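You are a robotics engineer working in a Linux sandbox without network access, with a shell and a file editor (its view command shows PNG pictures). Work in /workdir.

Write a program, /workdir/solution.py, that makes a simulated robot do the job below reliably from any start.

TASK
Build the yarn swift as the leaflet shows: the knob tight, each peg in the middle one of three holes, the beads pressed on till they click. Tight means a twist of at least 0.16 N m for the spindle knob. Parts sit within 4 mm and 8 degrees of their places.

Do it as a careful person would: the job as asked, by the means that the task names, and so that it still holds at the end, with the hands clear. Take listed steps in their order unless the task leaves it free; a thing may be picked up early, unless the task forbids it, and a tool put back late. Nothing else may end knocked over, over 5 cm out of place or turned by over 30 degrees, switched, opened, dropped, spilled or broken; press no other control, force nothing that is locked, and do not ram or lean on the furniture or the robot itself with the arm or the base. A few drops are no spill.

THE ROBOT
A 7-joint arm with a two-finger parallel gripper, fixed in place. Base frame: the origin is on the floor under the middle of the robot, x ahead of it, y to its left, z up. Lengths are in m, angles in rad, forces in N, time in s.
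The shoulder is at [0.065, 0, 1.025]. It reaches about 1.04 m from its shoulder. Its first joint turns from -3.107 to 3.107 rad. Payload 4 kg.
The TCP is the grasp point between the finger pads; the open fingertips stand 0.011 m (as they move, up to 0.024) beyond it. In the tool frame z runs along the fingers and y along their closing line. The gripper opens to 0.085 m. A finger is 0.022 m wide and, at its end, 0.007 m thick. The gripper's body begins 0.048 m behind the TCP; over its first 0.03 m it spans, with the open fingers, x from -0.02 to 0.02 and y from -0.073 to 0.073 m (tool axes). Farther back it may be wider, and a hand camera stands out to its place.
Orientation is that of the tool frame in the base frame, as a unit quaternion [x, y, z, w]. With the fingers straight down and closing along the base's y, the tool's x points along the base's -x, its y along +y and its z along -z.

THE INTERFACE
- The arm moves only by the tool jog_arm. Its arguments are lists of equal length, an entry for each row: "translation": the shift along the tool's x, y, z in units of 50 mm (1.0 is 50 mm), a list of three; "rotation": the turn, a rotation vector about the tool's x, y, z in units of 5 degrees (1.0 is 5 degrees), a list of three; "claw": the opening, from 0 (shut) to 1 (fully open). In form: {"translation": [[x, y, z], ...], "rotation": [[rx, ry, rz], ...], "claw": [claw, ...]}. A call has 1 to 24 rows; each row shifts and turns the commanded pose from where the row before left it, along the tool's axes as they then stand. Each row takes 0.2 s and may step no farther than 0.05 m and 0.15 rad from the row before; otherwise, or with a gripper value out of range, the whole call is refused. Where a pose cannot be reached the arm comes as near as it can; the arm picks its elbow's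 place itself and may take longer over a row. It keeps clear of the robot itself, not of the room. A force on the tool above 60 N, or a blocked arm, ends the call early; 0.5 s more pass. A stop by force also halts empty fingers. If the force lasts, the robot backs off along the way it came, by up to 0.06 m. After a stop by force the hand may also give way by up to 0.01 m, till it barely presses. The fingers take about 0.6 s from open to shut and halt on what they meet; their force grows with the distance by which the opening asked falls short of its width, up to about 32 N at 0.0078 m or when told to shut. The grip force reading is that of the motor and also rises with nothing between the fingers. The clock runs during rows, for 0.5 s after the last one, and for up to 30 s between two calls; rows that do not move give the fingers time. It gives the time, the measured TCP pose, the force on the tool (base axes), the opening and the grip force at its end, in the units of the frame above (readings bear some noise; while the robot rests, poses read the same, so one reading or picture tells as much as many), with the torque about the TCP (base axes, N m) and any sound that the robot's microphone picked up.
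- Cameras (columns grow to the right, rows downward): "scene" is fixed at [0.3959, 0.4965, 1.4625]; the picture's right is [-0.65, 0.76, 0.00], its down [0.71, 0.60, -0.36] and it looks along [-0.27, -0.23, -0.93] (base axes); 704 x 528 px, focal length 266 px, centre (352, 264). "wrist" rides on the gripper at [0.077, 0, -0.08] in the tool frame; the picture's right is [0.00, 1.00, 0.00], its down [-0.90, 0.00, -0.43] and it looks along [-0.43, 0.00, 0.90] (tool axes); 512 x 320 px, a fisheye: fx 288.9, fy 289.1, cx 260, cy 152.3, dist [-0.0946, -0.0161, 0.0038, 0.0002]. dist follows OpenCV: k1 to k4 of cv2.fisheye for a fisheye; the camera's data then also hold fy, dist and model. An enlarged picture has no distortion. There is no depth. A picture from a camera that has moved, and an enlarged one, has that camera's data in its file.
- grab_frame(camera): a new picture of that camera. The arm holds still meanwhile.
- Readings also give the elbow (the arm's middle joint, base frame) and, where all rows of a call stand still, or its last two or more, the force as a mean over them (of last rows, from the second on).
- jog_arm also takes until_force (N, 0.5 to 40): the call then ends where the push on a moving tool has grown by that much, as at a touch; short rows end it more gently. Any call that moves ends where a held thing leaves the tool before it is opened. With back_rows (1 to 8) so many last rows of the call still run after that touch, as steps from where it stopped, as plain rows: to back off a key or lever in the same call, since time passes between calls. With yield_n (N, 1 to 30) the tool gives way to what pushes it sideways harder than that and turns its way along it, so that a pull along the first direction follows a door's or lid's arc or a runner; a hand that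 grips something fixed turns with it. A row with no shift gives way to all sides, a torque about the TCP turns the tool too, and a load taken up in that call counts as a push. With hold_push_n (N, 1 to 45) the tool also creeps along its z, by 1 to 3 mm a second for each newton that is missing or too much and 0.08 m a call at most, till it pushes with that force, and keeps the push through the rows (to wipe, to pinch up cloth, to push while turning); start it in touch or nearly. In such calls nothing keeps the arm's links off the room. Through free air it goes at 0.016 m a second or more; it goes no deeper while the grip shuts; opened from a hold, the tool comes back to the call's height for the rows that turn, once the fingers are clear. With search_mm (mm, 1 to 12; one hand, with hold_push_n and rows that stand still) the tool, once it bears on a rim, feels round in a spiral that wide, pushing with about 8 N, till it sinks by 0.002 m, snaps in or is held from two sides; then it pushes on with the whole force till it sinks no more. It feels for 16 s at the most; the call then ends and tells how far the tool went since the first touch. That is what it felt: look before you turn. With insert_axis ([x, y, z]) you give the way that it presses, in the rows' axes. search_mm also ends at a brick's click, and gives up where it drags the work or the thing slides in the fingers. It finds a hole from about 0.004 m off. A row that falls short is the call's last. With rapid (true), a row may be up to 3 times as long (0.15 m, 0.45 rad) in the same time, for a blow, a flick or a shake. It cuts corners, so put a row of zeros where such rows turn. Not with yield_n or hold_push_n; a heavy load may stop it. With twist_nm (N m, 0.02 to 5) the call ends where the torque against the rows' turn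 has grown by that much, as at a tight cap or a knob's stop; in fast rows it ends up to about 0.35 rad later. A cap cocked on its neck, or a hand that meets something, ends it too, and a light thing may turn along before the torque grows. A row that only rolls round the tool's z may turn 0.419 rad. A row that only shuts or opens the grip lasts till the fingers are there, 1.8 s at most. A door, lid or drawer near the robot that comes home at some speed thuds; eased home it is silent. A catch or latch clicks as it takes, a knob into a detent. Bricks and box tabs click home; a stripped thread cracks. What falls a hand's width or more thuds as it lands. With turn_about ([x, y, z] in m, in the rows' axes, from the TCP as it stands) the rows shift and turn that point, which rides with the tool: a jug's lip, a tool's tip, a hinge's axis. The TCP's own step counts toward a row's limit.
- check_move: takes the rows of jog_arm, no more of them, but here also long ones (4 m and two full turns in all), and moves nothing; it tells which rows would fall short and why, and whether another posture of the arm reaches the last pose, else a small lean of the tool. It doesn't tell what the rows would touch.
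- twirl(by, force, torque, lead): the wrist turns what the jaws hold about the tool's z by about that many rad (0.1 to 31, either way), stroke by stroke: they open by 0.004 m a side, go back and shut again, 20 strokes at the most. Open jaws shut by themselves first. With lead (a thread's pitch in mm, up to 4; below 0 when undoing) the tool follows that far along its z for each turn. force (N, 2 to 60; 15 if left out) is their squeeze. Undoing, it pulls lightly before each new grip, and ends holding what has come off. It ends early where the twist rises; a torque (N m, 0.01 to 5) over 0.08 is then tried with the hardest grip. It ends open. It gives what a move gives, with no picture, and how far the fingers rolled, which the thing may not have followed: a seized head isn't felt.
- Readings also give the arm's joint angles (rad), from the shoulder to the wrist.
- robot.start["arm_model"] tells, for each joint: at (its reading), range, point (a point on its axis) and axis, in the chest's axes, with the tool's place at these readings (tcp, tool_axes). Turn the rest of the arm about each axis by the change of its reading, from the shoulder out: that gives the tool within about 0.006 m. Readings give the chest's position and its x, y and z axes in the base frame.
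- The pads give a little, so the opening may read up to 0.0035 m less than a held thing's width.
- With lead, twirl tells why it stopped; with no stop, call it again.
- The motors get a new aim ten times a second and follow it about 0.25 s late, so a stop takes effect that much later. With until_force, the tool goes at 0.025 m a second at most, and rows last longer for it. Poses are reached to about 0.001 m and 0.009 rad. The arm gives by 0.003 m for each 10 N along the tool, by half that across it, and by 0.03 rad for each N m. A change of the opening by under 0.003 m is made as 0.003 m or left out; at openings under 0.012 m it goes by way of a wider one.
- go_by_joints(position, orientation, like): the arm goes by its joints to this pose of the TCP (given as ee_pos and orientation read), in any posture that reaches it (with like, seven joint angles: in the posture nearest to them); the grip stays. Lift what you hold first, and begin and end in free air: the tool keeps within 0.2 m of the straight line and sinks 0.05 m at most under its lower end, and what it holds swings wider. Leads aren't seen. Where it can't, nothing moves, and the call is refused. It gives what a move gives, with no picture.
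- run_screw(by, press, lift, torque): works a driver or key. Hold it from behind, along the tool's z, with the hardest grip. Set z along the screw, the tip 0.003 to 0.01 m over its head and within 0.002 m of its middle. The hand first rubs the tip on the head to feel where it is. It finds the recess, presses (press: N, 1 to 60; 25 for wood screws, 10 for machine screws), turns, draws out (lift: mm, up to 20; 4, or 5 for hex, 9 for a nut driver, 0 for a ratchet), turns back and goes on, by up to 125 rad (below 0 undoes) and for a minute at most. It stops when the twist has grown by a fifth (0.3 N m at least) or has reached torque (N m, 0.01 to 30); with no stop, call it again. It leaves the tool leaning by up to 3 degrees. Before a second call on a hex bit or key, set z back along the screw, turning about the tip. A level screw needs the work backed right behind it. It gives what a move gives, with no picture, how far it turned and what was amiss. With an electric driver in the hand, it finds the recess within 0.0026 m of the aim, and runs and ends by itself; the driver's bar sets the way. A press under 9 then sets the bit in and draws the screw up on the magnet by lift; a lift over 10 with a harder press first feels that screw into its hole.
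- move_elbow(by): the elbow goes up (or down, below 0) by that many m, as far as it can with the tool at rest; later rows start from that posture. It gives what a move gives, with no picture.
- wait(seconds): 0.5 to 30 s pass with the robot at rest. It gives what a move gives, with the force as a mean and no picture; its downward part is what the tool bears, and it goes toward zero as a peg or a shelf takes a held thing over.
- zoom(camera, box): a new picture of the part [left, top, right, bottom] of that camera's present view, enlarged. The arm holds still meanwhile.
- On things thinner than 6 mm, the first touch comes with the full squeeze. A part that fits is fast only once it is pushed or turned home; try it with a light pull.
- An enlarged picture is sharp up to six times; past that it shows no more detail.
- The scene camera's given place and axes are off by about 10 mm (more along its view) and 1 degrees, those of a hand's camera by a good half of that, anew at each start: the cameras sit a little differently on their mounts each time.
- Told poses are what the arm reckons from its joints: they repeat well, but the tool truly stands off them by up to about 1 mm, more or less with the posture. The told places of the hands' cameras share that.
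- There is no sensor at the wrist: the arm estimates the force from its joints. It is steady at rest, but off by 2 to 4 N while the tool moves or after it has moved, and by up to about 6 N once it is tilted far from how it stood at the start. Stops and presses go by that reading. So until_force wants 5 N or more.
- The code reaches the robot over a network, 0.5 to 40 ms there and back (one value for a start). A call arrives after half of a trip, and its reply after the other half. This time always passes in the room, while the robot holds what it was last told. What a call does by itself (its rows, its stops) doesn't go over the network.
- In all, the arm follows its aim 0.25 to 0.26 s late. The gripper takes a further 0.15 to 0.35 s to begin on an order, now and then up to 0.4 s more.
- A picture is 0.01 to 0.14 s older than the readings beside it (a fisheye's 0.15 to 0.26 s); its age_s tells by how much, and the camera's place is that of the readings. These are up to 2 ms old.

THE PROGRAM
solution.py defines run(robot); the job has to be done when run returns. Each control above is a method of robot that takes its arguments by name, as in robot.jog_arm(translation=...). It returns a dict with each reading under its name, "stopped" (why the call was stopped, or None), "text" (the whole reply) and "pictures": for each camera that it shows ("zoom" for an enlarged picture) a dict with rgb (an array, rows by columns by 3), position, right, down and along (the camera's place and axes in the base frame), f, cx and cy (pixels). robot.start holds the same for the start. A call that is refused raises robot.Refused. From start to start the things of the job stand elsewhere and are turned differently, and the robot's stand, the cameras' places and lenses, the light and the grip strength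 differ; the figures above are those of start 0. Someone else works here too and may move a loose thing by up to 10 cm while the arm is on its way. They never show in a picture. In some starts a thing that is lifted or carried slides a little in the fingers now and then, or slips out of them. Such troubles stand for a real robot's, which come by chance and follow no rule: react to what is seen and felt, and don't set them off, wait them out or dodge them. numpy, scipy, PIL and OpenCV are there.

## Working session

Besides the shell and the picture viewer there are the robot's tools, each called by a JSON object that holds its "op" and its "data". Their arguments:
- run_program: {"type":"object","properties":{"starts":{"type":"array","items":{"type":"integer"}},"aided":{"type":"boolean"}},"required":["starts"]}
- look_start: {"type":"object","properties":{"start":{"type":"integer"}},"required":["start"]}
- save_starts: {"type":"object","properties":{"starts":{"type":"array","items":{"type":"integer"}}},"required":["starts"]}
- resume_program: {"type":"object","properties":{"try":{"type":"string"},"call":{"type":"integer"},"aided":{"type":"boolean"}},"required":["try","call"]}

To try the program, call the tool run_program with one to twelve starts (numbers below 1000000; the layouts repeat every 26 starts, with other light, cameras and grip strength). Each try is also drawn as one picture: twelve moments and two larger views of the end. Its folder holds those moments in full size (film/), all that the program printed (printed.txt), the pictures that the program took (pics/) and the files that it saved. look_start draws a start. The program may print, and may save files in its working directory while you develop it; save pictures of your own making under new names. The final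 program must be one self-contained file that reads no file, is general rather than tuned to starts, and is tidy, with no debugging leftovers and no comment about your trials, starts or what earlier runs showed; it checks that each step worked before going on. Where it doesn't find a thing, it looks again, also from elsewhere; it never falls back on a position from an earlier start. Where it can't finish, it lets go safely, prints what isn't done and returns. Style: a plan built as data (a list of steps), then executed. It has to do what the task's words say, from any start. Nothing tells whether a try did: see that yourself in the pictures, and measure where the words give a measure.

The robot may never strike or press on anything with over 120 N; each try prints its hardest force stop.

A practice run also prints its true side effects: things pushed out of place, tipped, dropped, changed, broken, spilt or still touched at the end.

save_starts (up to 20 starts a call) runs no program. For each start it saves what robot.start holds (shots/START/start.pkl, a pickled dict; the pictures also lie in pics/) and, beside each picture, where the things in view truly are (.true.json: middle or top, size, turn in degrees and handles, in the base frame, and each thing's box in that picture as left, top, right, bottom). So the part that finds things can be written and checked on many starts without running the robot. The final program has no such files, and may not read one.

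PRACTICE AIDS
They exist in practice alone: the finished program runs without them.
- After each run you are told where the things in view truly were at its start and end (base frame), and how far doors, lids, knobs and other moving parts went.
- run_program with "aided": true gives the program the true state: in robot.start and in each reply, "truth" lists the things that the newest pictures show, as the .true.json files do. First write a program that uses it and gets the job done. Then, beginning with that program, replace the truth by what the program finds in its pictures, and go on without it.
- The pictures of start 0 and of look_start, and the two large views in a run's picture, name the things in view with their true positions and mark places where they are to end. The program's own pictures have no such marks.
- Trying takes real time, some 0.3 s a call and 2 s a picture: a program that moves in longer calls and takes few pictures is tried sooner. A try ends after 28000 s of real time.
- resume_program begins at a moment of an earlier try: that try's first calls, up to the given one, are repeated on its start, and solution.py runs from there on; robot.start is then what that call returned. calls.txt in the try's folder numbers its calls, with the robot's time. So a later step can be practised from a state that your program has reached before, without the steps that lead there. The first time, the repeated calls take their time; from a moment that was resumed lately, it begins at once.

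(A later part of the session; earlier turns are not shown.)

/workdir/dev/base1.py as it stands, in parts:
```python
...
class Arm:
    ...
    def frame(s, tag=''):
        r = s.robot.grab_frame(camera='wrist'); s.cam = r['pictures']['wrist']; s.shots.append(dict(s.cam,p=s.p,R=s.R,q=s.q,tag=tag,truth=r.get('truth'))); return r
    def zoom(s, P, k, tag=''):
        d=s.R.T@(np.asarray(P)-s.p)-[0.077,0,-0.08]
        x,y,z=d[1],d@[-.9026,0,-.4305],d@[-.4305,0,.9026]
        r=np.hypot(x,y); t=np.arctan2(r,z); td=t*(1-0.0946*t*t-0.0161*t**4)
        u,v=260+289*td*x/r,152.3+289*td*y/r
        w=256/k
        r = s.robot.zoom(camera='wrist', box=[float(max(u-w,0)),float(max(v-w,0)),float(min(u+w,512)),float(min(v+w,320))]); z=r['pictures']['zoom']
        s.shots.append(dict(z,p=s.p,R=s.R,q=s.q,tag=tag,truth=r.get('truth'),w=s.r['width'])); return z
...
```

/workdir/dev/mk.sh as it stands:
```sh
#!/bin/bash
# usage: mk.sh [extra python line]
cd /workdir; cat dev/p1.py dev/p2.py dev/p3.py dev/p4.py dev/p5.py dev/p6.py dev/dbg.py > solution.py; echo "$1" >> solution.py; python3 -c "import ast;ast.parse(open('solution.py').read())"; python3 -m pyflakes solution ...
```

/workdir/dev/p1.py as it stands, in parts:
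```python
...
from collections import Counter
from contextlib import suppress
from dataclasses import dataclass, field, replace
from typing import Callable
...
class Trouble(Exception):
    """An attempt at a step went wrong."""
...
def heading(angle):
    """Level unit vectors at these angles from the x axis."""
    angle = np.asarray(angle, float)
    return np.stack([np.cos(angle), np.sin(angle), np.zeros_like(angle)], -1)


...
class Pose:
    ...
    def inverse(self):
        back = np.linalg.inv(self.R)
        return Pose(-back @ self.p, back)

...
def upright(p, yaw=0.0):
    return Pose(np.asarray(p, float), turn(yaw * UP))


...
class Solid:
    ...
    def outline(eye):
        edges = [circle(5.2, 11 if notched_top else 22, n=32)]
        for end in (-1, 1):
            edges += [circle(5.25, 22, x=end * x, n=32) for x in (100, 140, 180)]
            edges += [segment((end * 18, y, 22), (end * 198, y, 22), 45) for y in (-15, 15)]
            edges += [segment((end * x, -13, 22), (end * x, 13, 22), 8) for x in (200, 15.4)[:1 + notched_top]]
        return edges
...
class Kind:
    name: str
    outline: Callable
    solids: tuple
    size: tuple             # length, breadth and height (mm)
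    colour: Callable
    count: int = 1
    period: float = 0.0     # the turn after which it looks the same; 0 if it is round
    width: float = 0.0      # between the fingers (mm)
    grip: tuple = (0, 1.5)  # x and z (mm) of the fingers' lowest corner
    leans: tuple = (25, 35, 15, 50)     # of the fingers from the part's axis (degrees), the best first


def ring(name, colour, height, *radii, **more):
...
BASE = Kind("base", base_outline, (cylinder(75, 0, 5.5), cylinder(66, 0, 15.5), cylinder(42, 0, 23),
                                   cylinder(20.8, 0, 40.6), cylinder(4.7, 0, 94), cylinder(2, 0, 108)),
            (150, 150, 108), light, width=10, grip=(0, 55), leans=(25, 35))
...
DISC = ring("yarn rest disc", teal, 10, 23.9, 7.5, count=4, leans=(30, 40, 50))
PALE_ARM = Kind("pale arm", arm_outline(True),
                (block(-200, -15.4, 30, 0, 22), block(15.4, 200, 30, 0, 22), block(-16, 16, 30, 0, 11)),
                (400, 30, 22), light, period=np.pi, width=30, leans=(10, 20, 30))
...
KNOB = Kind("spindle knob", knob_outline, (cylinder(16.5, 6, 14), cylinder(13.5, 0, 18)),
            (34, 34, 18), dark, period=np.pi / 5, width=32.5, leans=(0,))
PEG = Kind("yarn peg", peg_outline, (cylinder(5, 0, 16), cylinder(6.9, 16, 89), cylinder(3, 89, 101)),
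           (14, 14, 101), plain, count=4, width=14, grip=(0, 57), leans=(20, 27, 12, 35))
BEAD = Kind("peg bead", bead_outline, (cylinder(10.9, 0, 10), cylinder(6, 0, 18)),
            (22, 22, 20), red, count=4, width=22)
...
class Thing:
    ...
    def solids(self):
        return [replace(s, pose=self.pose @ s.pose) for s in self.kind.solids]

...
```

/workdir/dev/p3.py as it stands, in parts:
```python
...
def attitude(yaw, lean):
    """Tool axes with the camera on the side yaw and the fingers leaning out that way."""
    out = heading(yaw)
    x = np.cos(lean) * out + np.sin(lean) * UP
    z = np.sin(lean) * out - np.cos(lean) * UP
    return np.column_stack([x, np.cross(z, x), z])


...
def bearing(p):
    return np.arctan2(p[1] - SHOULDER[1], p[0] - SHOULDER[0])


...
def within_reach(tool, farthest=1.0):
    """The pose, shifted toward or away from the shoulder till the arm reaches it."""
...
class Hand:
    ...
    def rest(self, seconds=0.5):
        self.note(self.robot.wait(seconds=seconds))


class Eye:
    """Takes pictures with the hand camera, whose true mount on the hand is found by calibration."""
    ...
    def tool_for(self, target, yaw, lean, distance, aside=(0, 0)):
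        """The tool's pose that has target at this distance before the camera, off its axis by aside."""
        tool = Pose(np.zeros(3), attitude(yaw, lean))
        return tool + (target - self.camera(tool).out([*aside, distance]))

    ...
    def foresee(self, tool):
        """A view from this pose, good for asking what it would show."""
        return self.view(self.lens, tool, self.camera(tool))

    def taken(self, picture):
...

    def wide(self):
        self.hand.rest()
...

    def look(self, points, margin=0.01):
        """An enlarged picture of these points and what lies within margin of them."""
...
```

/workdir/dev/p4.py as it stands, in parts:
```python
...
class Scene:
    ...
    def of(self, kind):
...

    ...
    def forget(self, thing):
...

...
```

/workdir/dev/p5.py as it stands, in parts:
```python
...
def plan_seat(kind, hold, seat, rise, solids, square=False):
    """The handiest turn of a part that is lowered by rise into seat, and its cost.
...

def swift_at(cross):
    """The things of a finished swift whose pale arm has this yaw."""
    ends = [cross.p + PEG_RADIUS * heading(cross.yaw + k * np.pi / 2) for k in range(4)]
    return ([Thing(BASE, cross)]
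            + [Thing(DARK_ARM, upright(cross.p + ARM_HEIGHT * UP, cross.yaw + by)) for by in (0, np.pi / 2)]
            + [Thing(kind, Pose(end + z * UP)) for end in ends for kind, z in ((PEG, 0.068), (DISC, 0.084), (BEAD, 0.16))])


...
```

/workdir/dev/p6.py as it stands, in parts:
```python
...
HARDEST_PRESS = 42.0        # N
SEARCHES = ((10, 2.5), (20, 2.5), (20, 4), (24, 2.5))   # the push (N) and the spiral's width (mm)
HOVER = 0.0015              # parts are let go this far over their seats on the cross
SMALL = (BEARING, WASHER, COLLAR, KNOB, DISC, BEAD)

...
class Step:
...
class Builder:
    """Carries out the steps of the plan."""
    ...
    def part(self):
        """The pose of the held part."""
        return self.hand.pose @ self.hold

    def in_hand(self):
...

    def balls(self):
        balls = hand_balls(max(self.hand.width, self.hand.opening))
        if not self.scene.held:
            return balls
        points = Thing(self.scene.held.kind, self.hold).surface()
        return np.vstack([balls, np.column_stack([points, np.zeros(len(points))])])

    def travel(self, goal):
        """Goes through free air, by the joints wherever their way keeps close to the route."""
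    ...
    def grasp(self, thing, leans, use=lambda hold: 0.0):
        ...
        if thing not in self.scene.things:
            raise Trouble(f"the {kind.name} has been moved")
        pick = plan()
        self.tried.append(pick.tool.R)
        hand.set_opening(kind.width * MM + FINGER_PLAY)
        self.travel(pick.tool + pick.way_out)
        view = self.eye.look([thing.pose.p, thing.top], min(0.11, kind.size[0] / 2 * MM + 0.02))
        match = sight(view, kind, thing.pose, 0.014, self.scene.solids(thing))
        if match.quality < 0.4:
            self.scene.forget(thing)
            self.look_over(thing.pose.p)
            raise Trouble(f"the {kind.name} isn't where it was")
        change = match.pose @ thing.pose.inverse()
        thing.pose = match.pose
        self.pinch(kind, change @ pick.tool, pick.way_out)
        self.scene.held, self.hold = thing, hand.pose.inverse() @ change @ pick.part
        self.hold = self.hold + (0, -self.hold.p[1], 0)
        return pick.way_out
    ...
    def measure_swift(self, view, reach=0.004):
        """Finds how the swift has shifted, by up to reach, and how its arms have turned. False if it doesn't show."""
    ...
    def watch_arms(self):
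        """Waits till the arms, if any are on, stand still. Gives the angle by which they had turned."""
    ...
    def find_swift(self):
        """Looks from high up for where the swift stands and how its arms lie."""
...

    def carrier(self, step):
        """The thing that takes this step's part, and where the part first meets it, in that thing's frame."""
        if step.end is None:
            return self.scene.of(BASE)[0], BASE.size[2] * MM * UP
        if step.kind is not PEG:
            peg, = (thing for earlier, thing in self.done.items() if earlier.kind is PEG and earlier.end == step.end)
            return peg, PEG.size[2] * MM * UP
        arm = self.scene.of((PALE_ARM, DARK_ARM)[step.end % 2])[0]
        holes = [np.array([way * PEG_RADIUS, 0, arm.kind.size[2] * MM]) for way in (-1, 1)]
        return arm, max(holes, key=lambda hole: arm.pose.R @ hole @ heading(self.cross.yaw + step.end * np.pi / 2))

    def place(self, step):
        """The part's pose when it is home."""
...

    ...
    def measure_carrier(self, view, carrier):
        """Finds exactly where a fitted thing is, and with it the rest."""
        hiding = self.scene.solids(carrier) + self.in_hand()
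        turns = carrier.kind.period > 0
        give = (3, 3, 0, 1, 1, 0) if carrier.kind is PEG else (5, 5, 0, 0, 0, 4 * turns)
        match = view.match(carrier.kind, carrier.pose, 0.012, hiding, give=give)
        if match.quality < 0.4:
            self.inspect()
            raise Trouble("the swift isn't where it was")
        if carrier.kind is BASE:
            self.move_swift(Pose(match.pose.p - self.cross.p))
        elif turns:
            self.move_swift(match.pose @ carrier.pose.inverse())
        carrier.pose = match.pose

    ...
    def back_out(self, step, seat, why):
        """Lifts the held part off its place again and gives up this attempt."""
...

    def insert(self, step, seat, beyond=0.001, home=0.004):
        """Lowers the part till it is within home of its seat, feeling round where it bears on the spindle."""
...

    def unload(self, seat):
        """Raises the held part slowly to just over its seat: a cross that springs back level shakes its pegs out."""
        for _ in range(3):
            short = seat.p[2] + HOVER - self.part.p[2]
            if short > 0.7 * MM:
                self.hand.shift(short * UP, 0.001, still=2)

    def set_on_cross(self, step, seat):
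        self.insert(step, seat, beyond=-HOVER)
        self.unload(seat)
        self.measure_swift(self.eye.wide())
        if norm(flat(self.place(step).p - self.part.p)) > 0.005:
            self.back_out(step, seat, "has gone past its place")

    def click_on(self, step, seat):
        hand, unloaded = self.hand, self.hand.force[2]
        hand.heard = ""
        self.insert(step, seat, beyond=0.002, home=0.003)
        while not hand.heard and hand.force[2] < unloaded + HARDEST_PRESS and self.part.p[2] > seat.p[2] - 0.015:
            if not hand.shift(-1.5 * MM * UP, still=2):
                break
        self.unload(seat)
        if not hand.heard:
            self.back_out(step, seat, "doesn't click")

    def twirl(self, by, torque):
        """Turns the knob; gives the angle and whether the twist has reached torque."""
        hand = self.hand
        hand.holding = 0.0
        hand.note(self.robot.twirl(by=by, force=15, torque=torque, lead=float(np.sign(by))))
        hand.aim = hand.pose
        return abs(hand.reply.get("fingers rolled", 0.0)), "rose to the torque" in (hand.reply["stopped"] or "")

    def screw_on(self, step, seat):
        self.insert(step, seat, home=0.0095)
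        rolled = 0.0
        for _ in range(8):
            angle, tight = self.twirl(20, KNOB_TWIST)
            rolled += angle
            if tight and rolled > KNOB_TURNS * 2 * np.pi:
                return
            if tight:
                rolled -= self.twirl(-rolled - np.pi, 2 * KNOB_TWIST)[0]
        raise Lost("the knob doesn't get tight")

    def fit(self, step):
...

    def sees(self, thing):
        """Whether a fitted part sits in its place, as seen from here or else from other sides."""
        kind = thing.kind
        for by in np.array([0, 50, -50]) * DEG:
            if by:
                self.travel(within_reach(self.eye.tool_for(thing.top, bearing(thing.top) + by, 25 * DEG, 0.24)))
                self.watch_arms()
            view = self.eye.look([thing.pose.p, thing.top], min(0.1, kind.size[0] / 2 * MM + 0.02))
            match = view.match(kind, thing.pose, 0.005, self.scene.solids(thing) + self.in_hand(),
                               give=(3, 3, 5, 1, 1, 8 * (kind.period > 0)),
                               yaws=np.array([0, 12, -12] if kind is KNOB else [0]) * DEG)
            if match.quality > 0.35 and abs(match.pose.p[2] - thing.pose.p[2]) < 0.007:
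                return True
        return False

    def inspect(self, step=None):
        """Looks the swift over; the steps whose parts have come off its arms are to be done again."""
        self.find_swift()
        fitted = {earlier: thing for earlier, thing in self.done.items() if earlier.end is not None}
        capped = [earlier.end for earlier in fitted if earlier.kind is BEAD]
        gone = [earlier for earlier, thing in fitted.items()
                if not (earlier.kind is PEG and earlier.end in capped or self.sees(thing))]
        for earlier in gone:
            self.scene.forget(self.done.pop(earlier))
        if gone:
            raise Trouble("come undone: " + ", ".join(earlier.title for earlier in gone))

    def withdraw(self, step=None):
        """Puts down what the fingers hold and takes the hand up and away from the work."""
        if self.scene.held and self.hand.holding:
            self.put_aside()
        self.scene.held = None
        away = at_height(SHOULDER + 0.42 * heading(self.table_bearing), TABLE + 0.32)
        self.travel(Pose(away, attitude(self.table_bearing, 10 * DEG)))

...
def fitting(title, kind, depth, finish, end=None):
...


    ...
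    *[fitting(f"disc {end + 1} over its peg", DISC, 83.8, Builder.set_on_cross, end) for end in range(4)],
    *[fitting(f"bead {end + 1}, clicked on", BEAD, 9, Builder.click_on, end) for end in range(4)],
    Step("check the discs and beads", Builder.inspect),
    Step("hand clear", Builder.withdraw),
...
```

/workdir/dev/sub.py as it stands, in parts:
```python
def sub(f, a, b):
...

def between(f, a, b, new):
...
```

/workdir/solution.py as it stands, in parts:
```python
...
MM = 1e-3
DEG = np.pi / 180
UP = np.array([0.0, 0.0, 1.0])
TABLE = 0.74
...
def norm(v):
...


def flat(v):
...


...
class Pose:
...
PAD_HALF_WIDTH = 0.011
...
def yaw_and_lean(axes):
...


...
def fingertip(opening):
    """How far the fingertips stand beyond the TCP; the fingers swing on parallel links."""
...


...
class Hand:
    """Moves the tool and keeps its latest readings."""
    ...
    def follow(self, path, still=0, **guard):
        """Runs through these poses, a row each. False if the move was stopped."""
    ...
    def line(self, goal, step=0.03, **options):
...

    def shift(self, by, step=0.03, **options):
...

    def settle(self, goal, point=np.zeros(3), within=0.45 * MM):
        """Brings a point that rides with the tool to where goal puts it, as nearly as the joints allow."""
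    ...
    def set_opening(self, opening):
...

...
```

{"op": "resume_program", "data": {"try": "031_start3", "call": 559, "aided": true}}

```text
start 3: the program ran to its end; ended at 967 s after 132 calls; force stops 0; side effects: none; picture: runs/033_start3/film.png
truly, at the start (base frame, m): swift base middle [0.565, 0.261, 0.794], turned -53.0 degrees; ball bearing middle [0.811, 0.08, 0.745], turned -50.0 degrees; thrust washer middle [0.759, 0.139, 0.744], turned 20.0 degrees; brass collar middle [0.805, -0.022, 0.746], turned 142.0 degrees; pale arm middle [0.484, 0.159, 0.751], turned -46.0 degrees; dark arm middle [0.453, 0.101, 0.751], turned -45.0 degrees; yarn peg middle [0.665, -0.049, 0.795], turned 100.0 degrees; yarn rest disc middle [0.358, 0.423, 0.745], turned 128.0 degrees; yarn peg middle [0.714, -0.04, 0.795], turned 100.0 degrees; yarn rest disc middle [0.444, 0.33, 0.745], turned 177.0 degrees; yarn peg middle [0.674, -0.098, 0.795], turned 100.0 degrees; yarn rest disc middle [0.178, 0.4, 0.745], turned 134.0 degrees; yarn peg middle [0.723, -0.09, 0.795], turned 100.0 degrees; yarn rest disc middle [0.275, 0.372, 0.745], turned 111.0 degrees; spindle knob middle [0.627, 0.109, 0.749], turned 80.0 degrees; peg bead middle [0.503, 0.37, 0.75], turned -96.0 degrees
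truly, at the end (base frame, m): swift base middle [0.565, 0.261, 0.794], turned -53.0 degrees; thrust washer middle [0.566, 0.262, 0.797], turned 37.0 degrees; brass collar middle [0.566, 0.262, 0.83], turned -140.0 degrees; pale arm middle [0.565, 0.261, 0.813], turned -13.0 degrees; dark arm middle [0.566, 0.262, 0.813], turned 78.0 degrees; yarn peg middle [0.702, 0.231, 0.857], turned 104.0 degrees; yarn rest disc middle [0.358, 0.423, 0.745], turned 128.0 degrees; yarn peg middle [0.429, 0.292, 0.857], turned -166.0 degrees; yarn rest disc middle [0.458, 0.44, 0.745], turned 177.0 degrees; yarn peg middle [0.596, 0.398, 0.857], turned -166.0 degrees; yarn rest disc middle [0.178, 0.4, 0.745], turned 134.0 degrees; yarn peg middle [0.536, 0.125, 0.857], turned 104.0 degrees; yarn rest disc middle [0.275, 0.372, 0.745], turned 111.0 degrees; spindle knob middle [0.565, 0.261, 0.846], turned 87.0 degrees; peg bead middle [0.503, 0.37, 0.75], turned -96.0 degrees; peg bead middle [0.481, 0.519, 0.75], turned 40.0 degrees
drop 1.0 lat 0.0 one: F [0.8 1.6 1.5] held y77 t0 0/0 0/0 0/0 1/0 | y77 t0 0/0 0/0 0/0 0/0 | y77 t0 0/0 0/0 0/0 0/0 | y77 t0 0/0 0/0 0/0 0/0
drop 0.0 lat 0.0 one: F [2.7 0.  1.8] held y77 t0 0/0 0/0 0/0 1/0 | y77 t0 0/0 0/0 0/0 0/0 | y77 t0 0/0 0/0 0/0 0/0 | y77 t0 0/0 0/0 0/0 0/0
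drop 1.0 lat 0.0 one: F [1.7 0.5 3. ] held y77 t0 0/0 0/0 0/0 1/0 | y77 t0 0/0 0/0 0/0 0/0 | y77 t0 0/0 0/0 0/0 0/0 | y77 t0 0/0 0/0 0/0 0/0
drop 2.0 lat 0.0 one: F [-0.6 -0.8  3.9] held y77 t0 0/0 0/0 0/0 3/0 | y77 t0 0/0 0/0 0/0 0/0 | y77 t0 0/0 0/0 0/0 0/0 | y77 t0 0/0 0/0 0/0 0/0
drop 3.0 lat 0.0 one: F [ 0.1 -1.1  2.9] held y77 t0 0/0 0/0 0/0 4/0 | y77 t0 0/0 0/0 0/0 0/0 | y77 t0 0/0 0/0 0/0 0/0 | y77 t0 0/0 0/0 0/0 0/0
drop 1.0 lat 1.0 one: F [ 0.3 -0.2  1.6] held y77 t0 0/0 0/0 1/0 2/0 | y77 t0 0/0 0/0 0/0 0/0 | y77 t0 0/0 0/0 0/0 0/0 | y77 t0 0/0 0/0 0/0 0/0
drop 1.0 lat -1.0 one: F [ 0.7 -1.5  3.9] held y77 t0 1/0 0/0 0/0 1/0 | y77 t0 0/0 0/0 0/0 0/0 | y77 t0 0/0 0/0 0/0 0/0 | y77 t0 0/0 0/0 0/0 0/0
drop 4.0 lat 0.0 two: F [ 1.6 -1.1  3. ] held y77 t0 0/0 0/0 0/0 5/0 | y77 t0 0/0 0/0 0/0 0/0 | y77 t0 0/0 0/0 0/0 0/0 | y77 t0 0/0 0/0 0/0 0/0 | y77 t0 0/0 0/0 0/0 0/0 | y77 t0 0/0 0/0 0/0 0/0
drop 4.0 lat 0.0 one: F [ 0.8 -0.6  0.9] held y78 t0 0/0 0/0 0/0 5/0 | y78 t0 0/0 0/0 0/0 0/0 | y78 t0 0/0 0/0 0/0 0/0 | y78 t0 0/0 0/0 0/0 0/0
drop -1.0 lat 0.0 one: F [1.6 0.4 2. ] held y77 t0 0/0 0/0 1/0 0/0 | y77 t0 0/0 0/0 0/0 1/0 | y77 t0 0/0 0/0 0/0 0/0 | y77 t0 0/0 0/0 0/0 0/0
drop -2.0 lat 0.0 one: F [1.4 0.  2. ] held y78 t1 0/0 0/0 2/1 -1/0 | y78 t0 0/0 0/0 0/0 1/0 | y78 t0 0/0 0/0 0/0 0/0 | y78 t0 0/0 0/0 0/0 0/0
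```

```bash
cd /workdir; n=$(grep -n "^== bead 1" runs/031_start5/log.txt | head -1 | cut -d: -f1); sed -n "$((n+20)),$((n+115))p" runs/031_start5/log.txt | sed 's/ el \[.*q \[[^]]*\]//' | cut -c1-140 | grep -v "^   t.*w85"
```

```text
   t1331.1 [519.4 516.7 216.4] F [ 0.4 -1.5  1.2] w21.6  
   t1332.9 [623.3 465.8 215.8] F [-0.8 -1.6  2.5] w21.6  
   t1333.9 [623.1 465.9 216. ] F [-0.8 -1.7  2.5] w21.6  
   v145 cross q0.68 n314 at [484.  521.2  62. ] d [-1.46  0.54  0.  ] rot [ 0.    0.   -0.26]
   t1335.0 [623.1 465.9 215.9] F [-0.8 -1.6  2.5] w21.6  
   v146 peg bead q0.93 n45 at [623.52 470.74 188.03] d [-0.04  0.2   0.13] rot [ 1.38 -0.8   0.01]
   v146 yarn peg q0.76 n72 at [624.05 510.15  66.79] d [-0.17 -1.32 -0.01] rot [-0.5   0.06  0.  ]
   t1336.7 [625.  506.7 208.7] F [ 0.1 -3.3  1.9] w21.6  
   t1338.0 [624.  504.9 199.8] F [ 0.6 -1.9  1.3] w21.6  
   t1339.8 [624.  505.2 186.7] F [ 1.  -2.1  3.9] w21.6  
   t1340.9 [623.9 505.  184.7] F [ 1.  -2.   4.7] w21.6  
   t1342.0 [624.2 505.1 184.4] F [ 0.9 -2.   5.6] w21.6  
   t1343.2 [623.9 505.7 184.2] F [ 1.1 -2.1  6.7] w21.6  
   t1344.3 [624.4 505.9 183.9] F [ 0.7 -2.1  7.2] w21.6  
   t1345.4 [624.2 505.4 183.6] F [ 1.1 -1.8  9. ] w21.6  
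   t1346.6 [624.2 506.3 183.4] F [ 0.9 -1.9 10. ] w21.6  
   t1347.7 [624.2 506.1 183.2] F [ 0.9 -1.9 10.8] w21.6  
   t1348.8 [624.5 506.1 182.9] F [ 0.8 -1.9 11.8] w21.6  
   t1350.0 [625.  506.  182.5] F [ 1.  -1.9 13.1] w21.6  
   t1351.1 [625.6 506.  182.1] F [ 0.9 -2.  14.2] w21.6  
   t1352.2 [625.7 506.4 181.9] F [ 0.9 -2.1 15. ] w21.6  
   t1353.4 [626.  506.  181.6] F [ 0.9 -1.8 15.9] w21.6  
   t1354.5 [626.2 506.7 180.6] F [ 1.3 -1.9 16.8] w21.1  {'heard': 'snap'}
   t1357.0 [625.4 506.5 181.5] F [ 1.7 -1.7 10.5] w21.6  
   t1359.4 [625.  505.8 182.5] F [ 2.  -1.4  4.5] w21.6  
   t1361.5 [624.3 505.7 186.5] F [ 1.6 -1.3  0.2] w21.6  
   t1362.9 [623.9 505.8 186.5] F [ 1.1 -1.   0. ] w32.8  
   t1364.8 [623.3 507.9 237.7] F [ 0.9 -2.1  2.5] w32.8  
   t1365.8 [623.6 507.6 237.6] F [ 0.7 -2.1  2.8] w32.8  
   v147 cross q0.70 n306 at [482.65 521.35  62.  ] d [-1.34  0.15  0.  ] rot [0.   0.   0.12]
   t1367.0 [623.6 507.6 237.6] F [ 0.8 -2.1  2.8] w32.8  
   v148 peg bead q0.98 n55 at [623.21 509.88 160.14] d [ 0.15 -0.13  1.36] rot [ 1.67 -0.48 -0.  ]
== bead 2, clicked on  t=1367
   t1376.5 [177.3 515.  212.1] F [ 0.1 -1.6  2.4] w33.6  
   t1379.7 [177.6 515.5 212.2] F [-0.8 -2.6  0.8] w33.6  
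   t1381.4 [198.2 546.9  87.5] F [ 0.  -3.4  2.2] w33.6  
   t1382.4 [198.3 546.8  87.9] F [ 0.1 -3.3  2.2] w33.6  
   v149 peg bead q0.95 n57 at [201.37 551.38   1.16] d [-0.06  0.02  1.16] rot [0. 0. 0.]
   t1384.3 [199.1 547.5  69.7] F [ 0.1 -2.1  2.6] w33.6  
   t1387.0 [198.  547.1  27.2] F [ 0.6 -1.5  4.1] w33.6  
   t1388.1 [199.4 546.9  27.7] F [-0.1 -1.3  3.2] w33.6  
   t1389.3 [199.4 546.8  27.6] F [-0.1 -1.3  3.3] w22.1  
   t1391.0 [199.4 547.   60.9] F [-1.1 -1.2  1. ] w22.1  
   t1392.6 [199.1 547.3 131.5] F [-0.7 -1.8  0.7] w22.1  
   t1394.1 [198.9 547.9 201.5] F [-0.8 -2.4  0.7] w22.1  
   t1395.7 [269.8 579.3 214.9] F [-0.8 -1.4  1.6] w22.1  
   t1397.2 [402.7 610.5 215.2] F [-1.3 -1.6  2.3] w22.1  
   t1399.3 [403.1 610.4 215.7] F [-1.5 -1.1  0.8] w22.1  
   t1401.3 [402.9 610.3 215.6] F [ 0.  -1.2  1.3] w22.1  
   t1402.8 [490.4 614.6 215.1] F [-0.7 -2.3  1.3] w22.1  
   t1403.9 [490.4 614.7 214.9] F [-0.8 -2.4  1.1] w22.1  
   v150 cross q0.74 n176 at [481.93 521.    62.  ] d [-0.73 -0.35  0.  ] rot [ 0.    0.   -0.11]
   t1405.0 [490.4 614.7 215. ] F [-0.7 -2.5  1.1] w22.1  
   v151 peg bead q0.88 n49 at [490.5  619.52 186.87] d [-0.08  0.08 -0.53] rot [ 2.26 -0.68 -0.  ]
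   v151 yarn peg q0.78 n72 at [493.11 660.51  66.79] d [-0.24  0.9  -0.02] rot [0.42 0.09 0.  ]
   t1406.6 [493.4 657.1 206.9] F [ 0.4 -3.2  2.4] w22.1  
   t1407.9 [493.1 656.5 200.8] F [ 0.8 -2.   2.8] w22.1  
   t1409.1 [494.3 656.2 200.7] F [ 0.4 -1.6  2.3] w22.1  
   t1410.2 [493.1 656.4 200.6] F [ 1.  -1.6  2.1] w22.1  
   t1412.3 [493.4 656.6 185.9] F [ 0.6 -1.   4.6] w22.1  
   t1413.4 [493.5 657.  184.6] F [ 0.5 -0.9  5.9] w22.1  
   t1414.5 [493.6 657.1 184.2] F [ 0.5 -0.9  6.3] w22.1  
   t1415.7 [493.7 656.8 183.6] F [ 0.3 -0.8  8. ] w22.1  
   t1416.8 [493.3 657.7 183.6] F [ 0.5 -1.6  8.6] w22.1  
   t1418.0 [493.8 657.7 183.4] F [ 0.3 -1.5  9.5] w22.1  
   t1419.1 [493.8 657.9 183.1] F [ 0.4 -1.7 10.6] w22.1  
   t1420.2 [493.5 657.7 182.9] F [ 0.8 -1.1 11.5] w22.1  
   t1421.3 [493.9 657.9 182.8] F [ 0.5 -0.8 12.6] w22.1  
   t1422.5 [493.9 658.2 182.5] F [ 0.3 -1.1 13.6] w22.1  
   t1423.6 [493.9 658.  182.2] F [ 0.4 -0.8 15.2] w22.1  
   t1424.8 [493.8 658.2 182.1] F [ 0.5 -0.6 16.2] w22.1  
   t1425.9 [493.9 658.7 181.9] F [ 0.3 -0.9 17.1] w22.1  
   t1427.0 [494.2 659.1 181.5] F [ 0.2 -0.9 18.6] w22.1  
   t1428.2 [494.3 659.  181. ] F [ 0.  -1.  19.3] w22.1  
   t1429.3 [494.5 659.3 179.7] F [ 0.  -1.1 19.6] w22.1  
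   t1430.4 [494.5 659.6 178.4] F [ 0.2 -1.  20.1] w22.1  
   t1431.6 [494.8 659.9 177.2] F [ 0.1 -1.2 19.9] w22.1  
   t1432.7 [494.5 659.4 174.2] F [ 0.1 -1.5 19.3] w22.1  
   t1433.8 [494.7 659.8 173.4] F [ 0.1 -1.5 19.6] w22.1  
   t1435.0 [494.8 659.6 171.3] F [ 0.2 -1.3 19.2] w22.1  
   t1439.5 [493.2 657.5 174.1] F [ 0.3 -0.7  5.1] w22.1  
   t1443.4 [493.6 656.9 187.2] F [-1.  -1.5  0. ] w22.1  
   t1444.8 [493.8 656.7 188.3] F [-1.1 -1.4 -0.3] w22.1  
   t1447.3 [493.4 657.8 207.7] F [-0.5 -1.9  0.3] w22.1  
bead 2, clicked on: the peg bead doesn't click
== bead 2, clicked on  t=1447
   t1448.5 [478.8 617.  216. ] F [ 1.2 -1.3  1.5] w22.1  
   t1449.5 [479.  617.4 216. ] F [ 1.1 -1.5  1.8] w22.1  
   v152 cross q0.77 n189 at [483.52 520.44  62.  ] d [ 1.6  -0.56  0.  ] rot [0.   0.   0.65]
   t1450.6 [479.  617.4 216.1] F [ 1.1 -1.5  1.7] w22.1  
   v153 cross q0.77 n192 at [483.62 520.45  62.  ] d [0.1  0.01 0.  ] rot [0.   0.   0.04]
   t1451.7 [479.  617.4 216.1] F [ 1.1 -1.5  1.7] w22.1  
```

```bash
cd /workdir; awk '$2 > 1409 && $2 < 1415' runs/031_start5/calls.txt; cat > dev/e13.py <<'EOF'
def run(robot):
    Hand.note = _n
    h = Hand(robot); h.opening = 0.0
    def show(tag, pic=True):
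        T = robot.grab_frame(camera='scene')['truth'] if pic else []
        print(tag, 't%.1f' % h.reply['time_s'], (h.pose.p-TABLE*UP)/MM, 'F', h.force, h.heard, ' | '.join('%s %s t%.0f' % (t['name'][-4:], np.round(np.array(t['centre'])*1000).astype(int), t['tilt']) for t in T if t['name'] in ('swift base', 'dark arm') or t['name'] in ('peg bead', 'yarn peg') and norm(flat(t['centre'] - h.pose.p)) < .05))
    show('held')
    h.set_opening(.033); show('open')
    h.shift(.035*UP, .008); h.set_opening(0); show('shut')
    top = np.array([.4931, .6605, TABLE + .1795])
    R = h.pose.R; print(np.array(yaw_and_lean(R))/DEG)
    corner = np.array([-PAD_HALF_WIDTH, 0, fingertip(0)])
    tool = Pose(top - R @ corner, R)
    h.line(tool + .004*UP, .008); h.settle(tool + .004*UP, corner); show('over')
    robot.zoom(camera='wrist', box=[200,150,320,270])
    f0 = h.force[2]; h.heard = ''
    inward = flat(np.array([.4835,.5205,0]) - top); inward /= norm(inward)
    n = 0; way = [h.aim]
    while not h.heard and h.force[2] < f0 + 40 and n < 40:
        n += 1
        h.shift(.002 * (-UP + inward * .4 * (h.force[2] - f0 > 13)), still=2); way.append(h.aim); show('press', n % 4 == 0)
    show('end')
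    robot.zoom(camera='wrist', box=[200,150,320,270])
    h.follow(way[::-1][:-4], still=2); show('back')
    h.line(way[0], .0007, still=2); show('back')
    h.shift(.03*UP, .008); show('up')
EOF
cat dev/p[1-6].py dev/dbg.py dev/e13.py > solution.py
```

```text
914 1409.1 s jog_arm
915 1410.2 s jog_arm
916 1412.3 s jog_arm
917 1413.4 s jog_arm
918 1414.5 s jog_arm
```

{"op": "resume_program", "data": {"try": "031_start5", "call": 916, "aided": true}}

```text
start 5: the program ran to its end; ended at 1443 s after 35 calls; force stops 0; side effects: none; picture: runs/034_start5/film.png
truly, at the start (base frame, m): swift base middle [0.51, 0.534, 0.794], turned -38.0 degrees; ball bearing middle [0.674, -0.004, 0.745], turned -46.0 degrees; thrust washer middle [0.646, 0.362, 0.744], turned -140.0 degrees; brass collar middle [0.4, 0.376, 0.746], turned -79.0 degrees; pale arm middle [0.38, 0.291, 0.751], turned -46.0 degrees; dark arm middle [0.267, 0.281, 0.751], turned -47.0 degrees; yarn peg middle [0.626, 0.109, 0.795], turned 165.0 degrees; yarn rest disc middle [0.057, 0.69, 0.745], turned 163.0 degrees; yarn peg middle [0.639, 0.157, 0.795], turned 165.0 degrees; yarn rest disc middle [0.032, 0.577, 0.745], turned 176.0 degrees; yarn peg middle [0.675, 0.096, 0.795], turned 165.0 degrees; yarn rest disc middle [0.195, 0.742, 0.745], turned -173.0 degrees; yarn peg middle [0.688, 0.144, 0.795], turned 165.0 degrees; yarn rest disc middle [0.353, 0.506, 0.745], turned -141.0 degrees; spindle knob middle [0.591, 0.399, 0.749], turned 32.0 degrees; peg bead middle [0.471, 0.41, 0.75], turned 5.0 degrees
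truly, at the end (base frame, m): swift base middle [0.484, 0.52, 0.794], turned -45.0 degrees; brass collar middle [0.484, 0.519, 0.83], turned -67.0 degrees; pale arm middle [0.484, 0.52, 0.813], turned -4.0 degrees; dark arm middle [0.484, 0.519, 0.813], turned -94.0 degrees; yarn peg middle [0.624, 0.511, 0.857], turned -123.0 degrees; yarn rest disc middle [0.475, 0.38, 0.829], turned 70.0 degrees; yarn peg middle [0.493, 0.659, 0.857], turned -105.0 degrees; yarn rest disc middle [0.624, 0.511, 0.829], turned 172.0 degrees; yarn peg middle [0.344, 0.529, 0.857], turned -122.0 degrees; yarn rest disc middle [0.345, 0.53, 0.829], turned -163.0 degrees; yarn peg middle [0.475, 0.38, 0.857], turned -123.0 degrees; yarn rest disc middle [0.493, 0.659, 0.829], turned -97.0 degrees; spindle knob middle [0.484, 0.52, 0.846], turned 38.0 degrees; peg bead middle [0.571, 0.328, 0.75], turned 5.0 degrees; peg bead middle [0.493, 0.659, 0.909], turned 86.0 degrees; peg bead middle [0.109, 0.599, 0.75], turned 69.0 degrees
held t1412.3 [493.3 656.5 185.5] F [ 0.6 -1.   4.6]  base [484 520 794] t0 |  arm [484 520 813] t1 |  peg [494 660 855] t0
open t1413.5 [493.3 656.8 184.5] F [ 0.2 -1.3  2.9]  base [484 520 794] t0 |  arm [484 520 813] t0 |  peg [494 660 857] t0
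shut t1416.2 [493.1 656.9 219.6] F [-0.4 -2.1  0.2]  base [484 520 794] t0 |  arm [484 520 813] t0 |  peg [494 660 857] t0
[86.16 22.82]
over t1418.3 [493.6 661.5 209.3] F [-0.4 -3.1  1.6]  base [484 520 794] t0 |  arm [484 520 813] t0 |  peg [494 660 857] t0
press t1419.5 [493.  661.4 207.1] F [-0.5 -3.   2.5]  
press t1420.7 [493.1 661.3 205.6] F [-0.2 -3.   3.1]  
press t1421.8 [493.4 661.4 204.2] F [-0.3 -2.6  4. ]  
press t1423.0 [493.7 661.8 203.6] F [-0.2 -2.5  5.4]  base [484 520 794] t0 |  arm [484 520 813] t2 |  peg [494 660 854] t0
press t1424.2 [492.9 661.9 203. ] F [ 0.4 -2.6  7. ]  
press t1425.3 [493.2 661.8 202.6] F [ 0.  -2.5  8.2]  
press t1426.4 [493.4 661.6 202.2] F [ 0.2 -2.4  9.6]  
press t1427.6 [493.3 662.4 201.9] F [ 0.2 -2.5 10. ]  base [484 520 794] t0 |  arm [484 520 813] t2 |  peg [494 660 852] t1
press t1428.8 [493.4 662.3 201.5] F [-0.1 -2.2 12. ]  
press t1429.9 [493.1 663.1 201.1] F [ 0.  -2.1 13.4]  
press t1431.0 [493.6 662.9 201.1] F [-0.1 -2.  14.4]  
press t1432.2 [493.3 663.  200.8] F [ 0.3 -1.6 16. ]  base [484 520 794] t0 |  arm [484 520 813] t3 |  peg [493 660 851] t1
press t1433.4 [493.5 662.5 200. ] F [ 0.3 -1.2 17.3]  
press t1434.5 [493.5 662.3 199.3] F [ 0.2 -1.3 19. ] snap 
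end t1434.5 [493.5 662.3 199.3] F [ 0.2 -1.3 19. ] snap base [484 520 794] t0 |  arm [484 520 813] t3 |  peg [493 660 851] t1
back t1437.7 [493.  661.2 202.2] F [ 0.3 -1.6  2.8] snap base [484 520 794] t0 |  arm [484 520 813] t2 |  peg [493 659 854] t0
back t1441.1 [493.4 661.7 209. ] F [ 0.2 -2.4 -0.2] snap base [484 520 794] t0 |  arm [484 519 813] t0 |  peg [493 659 857] t0
up t1442.5 [492.8 661.5 239.2] F [-0.5 -1.5  0.9] snap base [484 520 794] t0 |  arm [484 519 813] t0 |  peg [493 659 857] t0
```

```bash
cd /workdir; cat dev/sub.py; python3 - <<'EOF'
import re,glob,collections
st=collections.defaultdict(list)
for f in sorted(glob.glob('runs/031_start*/log.txt')):
    L=open(f).read().split('\n== ')
    for sec in L:
        title=sec.split('  t=')[0]
        ms=re.findall(r'v(\d+) (.*?) q([\d.]+) n(\d+) at',sec)
        if not ms or title.startswith(('find','== find','calib','make')): continue
        if title.startswith('check'):
            for m in ms:
                if m[1]!='cross': st['check '+m[1]].append((float(m[2]),int(m[3])))
        else:
            st['sees '+ms[-1][1]].append((float(ms[-1][2]),int(ms[-1][3])))
            for a,b in zip(ms,ms[1:]):
                if a[0]==b[0] and a[1]!=b[1]:
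                    st['carrier '+b[1]].append((float(b[2]),int(b[3]))); st['held '+a[1]].append((float(a[2]),int(a[3])))
for k in sorted(st): print(k,len(st[k]),sorted(st[k])[:9],'min n',sorted(n for _,n in st[k])[:3])
EOF
```

```text
def sub(f, a, b):
    s = open('/workdir/dev/' + f).read(); assert s.count(a) == 1, (f, a, s.count(a)); open('/workdir/dev/' + f, 'w').write(s.replace(a, b))

def between(f, a, b, new):
    s = open('/workdir/dev/'+f).read(); assert s.count(a) == 1, (f, a, s.count(a)); i = s.index(a); j = s.index(b, i); open('/workdir/dev/'+f,'w').write(s[:i] + new + s[j:])
carrier base 31 [(0.79, 86), (0.82, 85), (0.84, 156), (0.85, 155), (0.86, 87), (0.87, 95), (0.88, 86), (0.88, 91), (0.88, 94)] min n [77, 84, 85]
carrier brass collar 1 [(0.3, 80)] min n [80]
carrier dark arm 10 [(0.87, 120), (0.89, 120), (0.91, 118), (0.91, 125), (0.93, 112), (0.94, 191), (0.97, 111), (0.97, 190), (1.0, 109)] min n [109, 110, 111]
carrier pale arm 15 [(0.95, 131), (0.95, 188), (0.96, 192), (0.97, 190), (0.97, 210), (0.98, 177), (0.98, 183), (0.98, 188), (0.98, 192)] min n [118, 131, 177]
carrier spindle knob 2 [(0.41, 154), (0.94, 140)] min n [140, 154]
carrier yarn peg 43 [(0.36, 100), (0.4, 104), (0.62, 104), (0.63, 104), (0.65, 72), (0.67, 104), (0.69, 72), (0.71, 104), (0.75, 48)] min n [24, 48, 72]
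check peg bead 18 [(0.0, 0), (0.0, 0), (0.0, 0), (0.0, 0), (0.0, 0), (0.0, 0), (0.9, 52), (0.91, 46), (0.96, 46)] min n [0, 0, 0]
check yarn peg 27 [(0.0, 0), (0.0, 0), (0.0, 0), (0.0, 0), (0.0, 0), (0.0, 0), (0.1, 104), (0.46, 24), (0.64, 104)] min n [0, 0, 0]
check yarn rest disc 16 [(0.0, 0), (0.0, 0), (0.0, 0), (0.0, 0), (0.92, 25), (0.93, 45), (0.95, 39), (0.96, 23), (0.96, 48)] min n [0, 0, 0]
held ball bearing 7 [(0.92, 155), (0.94, 150), (0.95, 150), (0.95, 155), (0.96, 151), (0.96, 155), (0.99, 160)] min n [150, 150, 151]
held brass collar 7 [(0.25, 80), (0.3, 80), (0.91, 76), (0.94, 72), (0.96, 71), (0.99, 70), (0.99, 72)] min n [70, 71, 72]
held dark arm 5 [(0.85, 126), (0.88, 120), (0.9, 104), (0.9, 127), (0.96, 127)] min n [104, 120, 126]
held pale arm 10 [(0.88, 128), (0.88, 129), (0.9, 127), (0.93, 135), (0.94, 141), (0.97, 210), (0.98, 177), (0.98, 183), (0.98, 192)] min n [127, 128, 129]
held peg bead 23 [(0.74, 50), (0.79, 52), (0.82, 45), (0.82, 50), (0.83, 48), (0.83, 52), (0.85, 53), (0.86, 49), (0.86, 63)] min n [38, 42, 43]
held spindle knob 5 [(0.83, 135), (0.84, 140), (0.86, 138), (0.86, 140), (0.89, 140)] min n [135, 138, 140]
held thrust washer 5 [(0.92, 73), (0.93, 75), (0.94, 72), (0.96, 77), (0.99, 72)] min n [72, 72, 73]
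held yarn peg 20 [(0.69, 107), (0.73, 101), (0.73, 102), (0.73, 104), (0.73, 106), (0.74, 98), (0.74, 101), (0.75, 101), (0.75, 107)] min n [93, 95, 96]
held yarn rest disc 20 [(0.88, 78), (0.89, 73), (0.9, 71), (0.9, 73), (0.91, 75), (0.91, 75), (0.91, 77), (0.92, 73), (0.93, 71)] min n [70, 70, 70]
sees ball bearing 5 [(0.98, 114), (0.99, 118), (0.99, 119), (1.0, 115), (1.0, 117)] min n [114, 115, 117]
sees base 1 [(0.97, 210)] min n [210]
sees brass collar 5 [(0.92, 72), (0.96, 74), (0.97, 79), (0.97, 80), (0.99, 72)] min n [72, 72, 74]
sees dark arm 5 [(0.96, 172), (0.97, 179), (0.97, 187), (0.98, 191), (0.99, 216)] min n [172, 179, 187]
sees pale arm 5 [(0.95, 186), (0.96, 182), (0.97, 182), (0.97, 184), (0.98, 209)] min n [182, 182, 184]
sees peg bead 16 [(0.86, 57), (0.89, 55), (0.91, 56), (0.91, 57), (0.95, 56), (0.98, 55), (0.98, 56), (0.98, 57), (0.98, 59)] min n [48, 48, 48]
sees spindle knob 5 [(0.8, 140), (0.8, 140), (0.81, 140), (0.87, 140), (0.89, 140)] min n [140, 140, 140]
sees thrust washer 5 [(0.96, 48), (0.98, 48), (1.0, 48), (1.0, 48), (1.0, 48)] min n [48, 48, 48]
sees yarn peg 36 [(0.46, 91), (0.57, 28), (0.69, 107), (0.71, 87), (0.71, 87), (0.72, 87), (0.72, 87), (0.72, 106), (0.75, 48)] min n [28, 48, 72]
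sees yarn rest disc 20 [(0.96, 48), (0.97, 64), (0.98, 48), (0.98, 48), (0.98, 48), (0.98, 48), (0.98, 48), (0.98, 48), (1.0, 48)] min n [48, 48, 48]
```

```bash
cd /workdir; cat > /tmp/ed.py <<'EOF'
import sys; sys.path.insert(0,'/workdir/dev')
from sub import *
sub('p6.py','''HOVER = 0.0015              # parts are let go this far over their seats on the cross
''','')
sub('p6.py','''        if match.quality < 0.4:
            self.inspect()''','''        if match.quality < 0.4 + 15 * norm(match.pose.p - carrier.pose.p):
            self.inspect()''')
between('p6.py','''    def unload(self, seat):''','''    def twirl(self, by, torque):''','''    def set_on_cross(self, step, seat):
        """Brings the part to its seat without a drop or a load, either of which can shake pegs out of the cross."""
        self.insert(step, seat, beyond=0.0)
        for _ in range(3):
            short = seat.p[2] - self.part.p[2]
            if abs(short) > 0.6 * MM:
                self.hand.shift(short * UP, 0.001, still=2)
        self.measure_swift(self.eye.wide())
        if norm(flat(self.place(step).p - self.part.p)) > 0.005:
            self.back_out(step, seat, "has gone past its place")

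    def press_on(self, step):
        """Presses a bead home with the shut fingertips; a hard press aims inward, or the base would tip."""
        hand, bead = self.hand, self.fitted(BEAD, step.end)
        hand.set_opening(0)
        for _ in range(3):
            tool = plan_press(upright(bead.pose.p, self.cross.yaw), self.scene.solids(bead))
            self.travel(tool + 0.03 * UP)
            if self.watch_arms() < 3 * DEG:
                break
        before = bead.pose.p
        self.measure_carrier(self.eye.look([bead.pose.p, bead.top], 0.03), bead)
        tool = tool + (bead.pose.p - before)
        hand.line(tool + 0.008 * UP, 0.008)
        hand.settle(tool + 0.003 * UP)
        over, unloaded, inward = hand.aim, hand.force[2], heading(self.cross.yaw + (step.end + 2) * np.pi / 2)
        hand.heard = ""
        while not hand.heard and hand.force[2] < unloaded + HARDEST_PRESS and hand.pose.p[2] > tool.p[2] - 0.014:
            if not hand.shift(0.002 * (0.4 * (hand.force[2] > unloaded + 13) * inward - UP), still=2):
                break
        clicked = bool(hand.heard) and hand.pose.p[2] > tool.p[2] - 0.014
        hand.line(over, 0.001)
        hand.line(tool + 0.03 * UP, 0.008)
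        if not clicked:
            raise Trouble("the bead doesn't click")
        return bead

''')
between('p6.py','''    def carrier(self, step):''','''        arm = self.scene.of((PALE_ARM''','''    def fitted(self, kind, end):
        return next(thing for step, thing in self.done.items() if step.kind is kind and step.end == end)

    def carrier(self, step):
        """The thing that takes this step's part, and where the part first meets it, in that thing's frame."""
        if step.end is None:
            return self.scene.of(BASE)[0], BASE.size[2] * MM * UP
        if step.kind is not PEG:
            return self.fitted(PEG, step.end), PEG.size[2] * MM * UP
''')
between('p6.py','''    def sees(self, thing):''','''    def withdraw(self''','''    def sees(self, thing):
        """Whether a fitted part sits in its place, as seen from here or else from other sides."""
        kind = thing.kind
        for by in (None, 0, 50, -50):
            if by is not None:
                yaw = bearing(thing.top) + by * DEG
                self.travel(within_reach(self.eye.tool_for(thing.top, yaw, 35 * DEG, 0.24, (0, -0.05))))
                self.watch_arms()
            if len(self.eye.foresee(self.hand.pose).outline(kind, thing.pose, self.hiding(thing))[0]) < kind.telling:
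                continue
            view = self.eye.look([thing.pose.p, thing.top], min(0.1, kind.size[0] / 2 * MM + 0.02))
            match = view.match(kind, thing.pose, 0.005, self.hiding(thing), give=(3, 3, 5, 1, 1, 8 * (kind.period > 0)),
                               yaws=np.array([0, 12, -12] if kind is KNOB else [0]) * DEG)
            if match.quality > 0.5 and abs(match.pose.p[2] - thing.pose.p[2]) < 0.007:
                return True
        return False

    def inspect(self, step=None):
        """Looks the swift over; the steps whose parts have come off its arms are to be done again."""
        self.find_swift()
        ends = {thing: earlier.end for earlier, thing in self.done.items() if earlier.end is not None}
        capped = [end for thing, end in ends.items() if thing.kind is BEAD]
        gone = [thing for thing, end in ends.items() if not (thing.kind is PEG and end in capped or self.sees(thing))]
        for thing in gone:
            self.scene.forget(thing)
        self.done = {earlier: thing for earlier, thing in self.done.items() if thing not in gone}
        if gone:
            raise Trouble("come off: " + ", ".join(thing.kind.name for thing in gone))

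''')
sub('p6.py','''        hiding = self.scene.solids(carrier) + self.in_hand()
''','')
sub('p6.py','''carrier.pose, 0.012, hiding, give=give)''','''carrier.pose, 0.012, self.hiding(carrier), give=give)''')
sub('p6.py','''    def balls(self):''','''    def hiding(self, thing):
        return self.scene.solids(thing) + self.in_hand()

    def balls(self):''')
sub('p6.py','''    *[fitting(f"bead {end + 1}, clicked on", BEAD, 9, Builder.click_on, end) for end in range(4)],
    Step("check the discs and beads", Builder.inspect),''','''    *[step for end in range(4) for step in (
        fitting(f"bead {end + 1} on its peg", BEAD, 8, Builder.set_on_cross, end),
        Step(f"bead {end + 1} pressed till it clicks", Builder.press_on, end=end))],
    Step("check the discs and beads", Builder.inspect),''')
sub('p1.py','''    leans: tuple = (25, 35, 15, 50)     # of the fingers from the part's axis (degrees), the best first
''','''    leans: tuple = (25, 35, 15, 50)     # of the fingers from the part's axis (degrees), the best first
    telling: int = 20       # so many points of its outline have to show to tell it from other things
''')
sub('p1.py','''leans=(20, 27, 12, 35))''','''leans=(20, 27, 12, 35), telling=60)''')
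sub('p1.py','''from contextlib import suppress
''','')
sub('p5.py','''def swift_at(cross):''','''def plan_press(bead, solids):
    """The handiest pose in which the shut fingers' lowest edge rests on top of a bead that has this pose."""
    options = []
    for lean in np.array([20, 30, 40]) * DEG:
        axes = attitude(0, lean)
        hold = Pose(BEAD.size[2] * MM * UP - axes @ (-PAD_HALF_WIDTH, 0, fingertip(0)), axes).inverse()
        cost, seat = plan_seat(BEAD, hold, bead, 0.03, solids, square=True)
        options += [(cost + 3 * lean, seat @ hold.inverse())] if np.isfinite(cost) else []
    if not options:
        raise Trouble("the fingers can't get at the bead")
    return min(options, key=lambda option: option[0])[1]


def swift_at(cross):''')
EOF
python3 /tmp/ed.py; grep -n suppress dev/p*.py; cat >> dev/dbg.py <<'EOF'
_lg = Builder.let_go
def _let_go(self, pose, clear_of):
    k = self.scene.held.kind
    T = [t for t in self.hand.reply.get('truth', []) or _LAST if t['name'] == k.name]
    if T and k in (PEG, DISC, BEAD):
        t = min(T, key=lambda t: norm(np.subtract(t['centre'], self.part.p)))
        print('   DROP', k.name, 'true z', t['centre'][2], 'tilt', t['tilt'], 'est %.1f' % ((self.part.p[2] - pose.p[2]) / MM), [u['tilt'] for u in (self.hand.reply.get('truth', []) or _LAST) if 'arm' in u['name']])
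    return _lg(self, pose, clear_of)
Builder.let_go = _let_go
_LAST = []
_tk = Eye.wide
def _wide(self):
    self.hand.rest()
    r = self.hand.robot.grab_frame(camera="wrist")
    _LAST[:] = r.get('truth', []) or []
    return self.taken(r["pictures"]["wrist"])
Eye.wide = _wide
EOF
dev/mk.sh "_LOG['verbose']=True"
```

```text
(no output)
```

```bash
cd /workdir; cat > /tmp/ed.py <<'EOF'
import sys; sys.path.insert(0,'/workdir/dev')
from sub import *
between('p6.py','''            tool = plan_press(upright(bead''','''        hand.line(tool + 0.008 * UP, 0.008)''','''            planned = upright(bead.pose.p, self.cross.yaw)
            tool = plan_press(planned, self.scene.solids(bead))
            self.travel(tool + 0.03 * UP)
            if self.watch_arms() < 3 * DEG:
                break
        self.measure_carrier(self.eye.look([bead.pose.p, bead.top], 0.03), bead)
        tool = tool + (bead.pose.p - planned.p)
''')
EOF
python3 /tmp/ed.py; dev/mk.sh "_LOG['verbose']=True"
```

```text
(no output)
```

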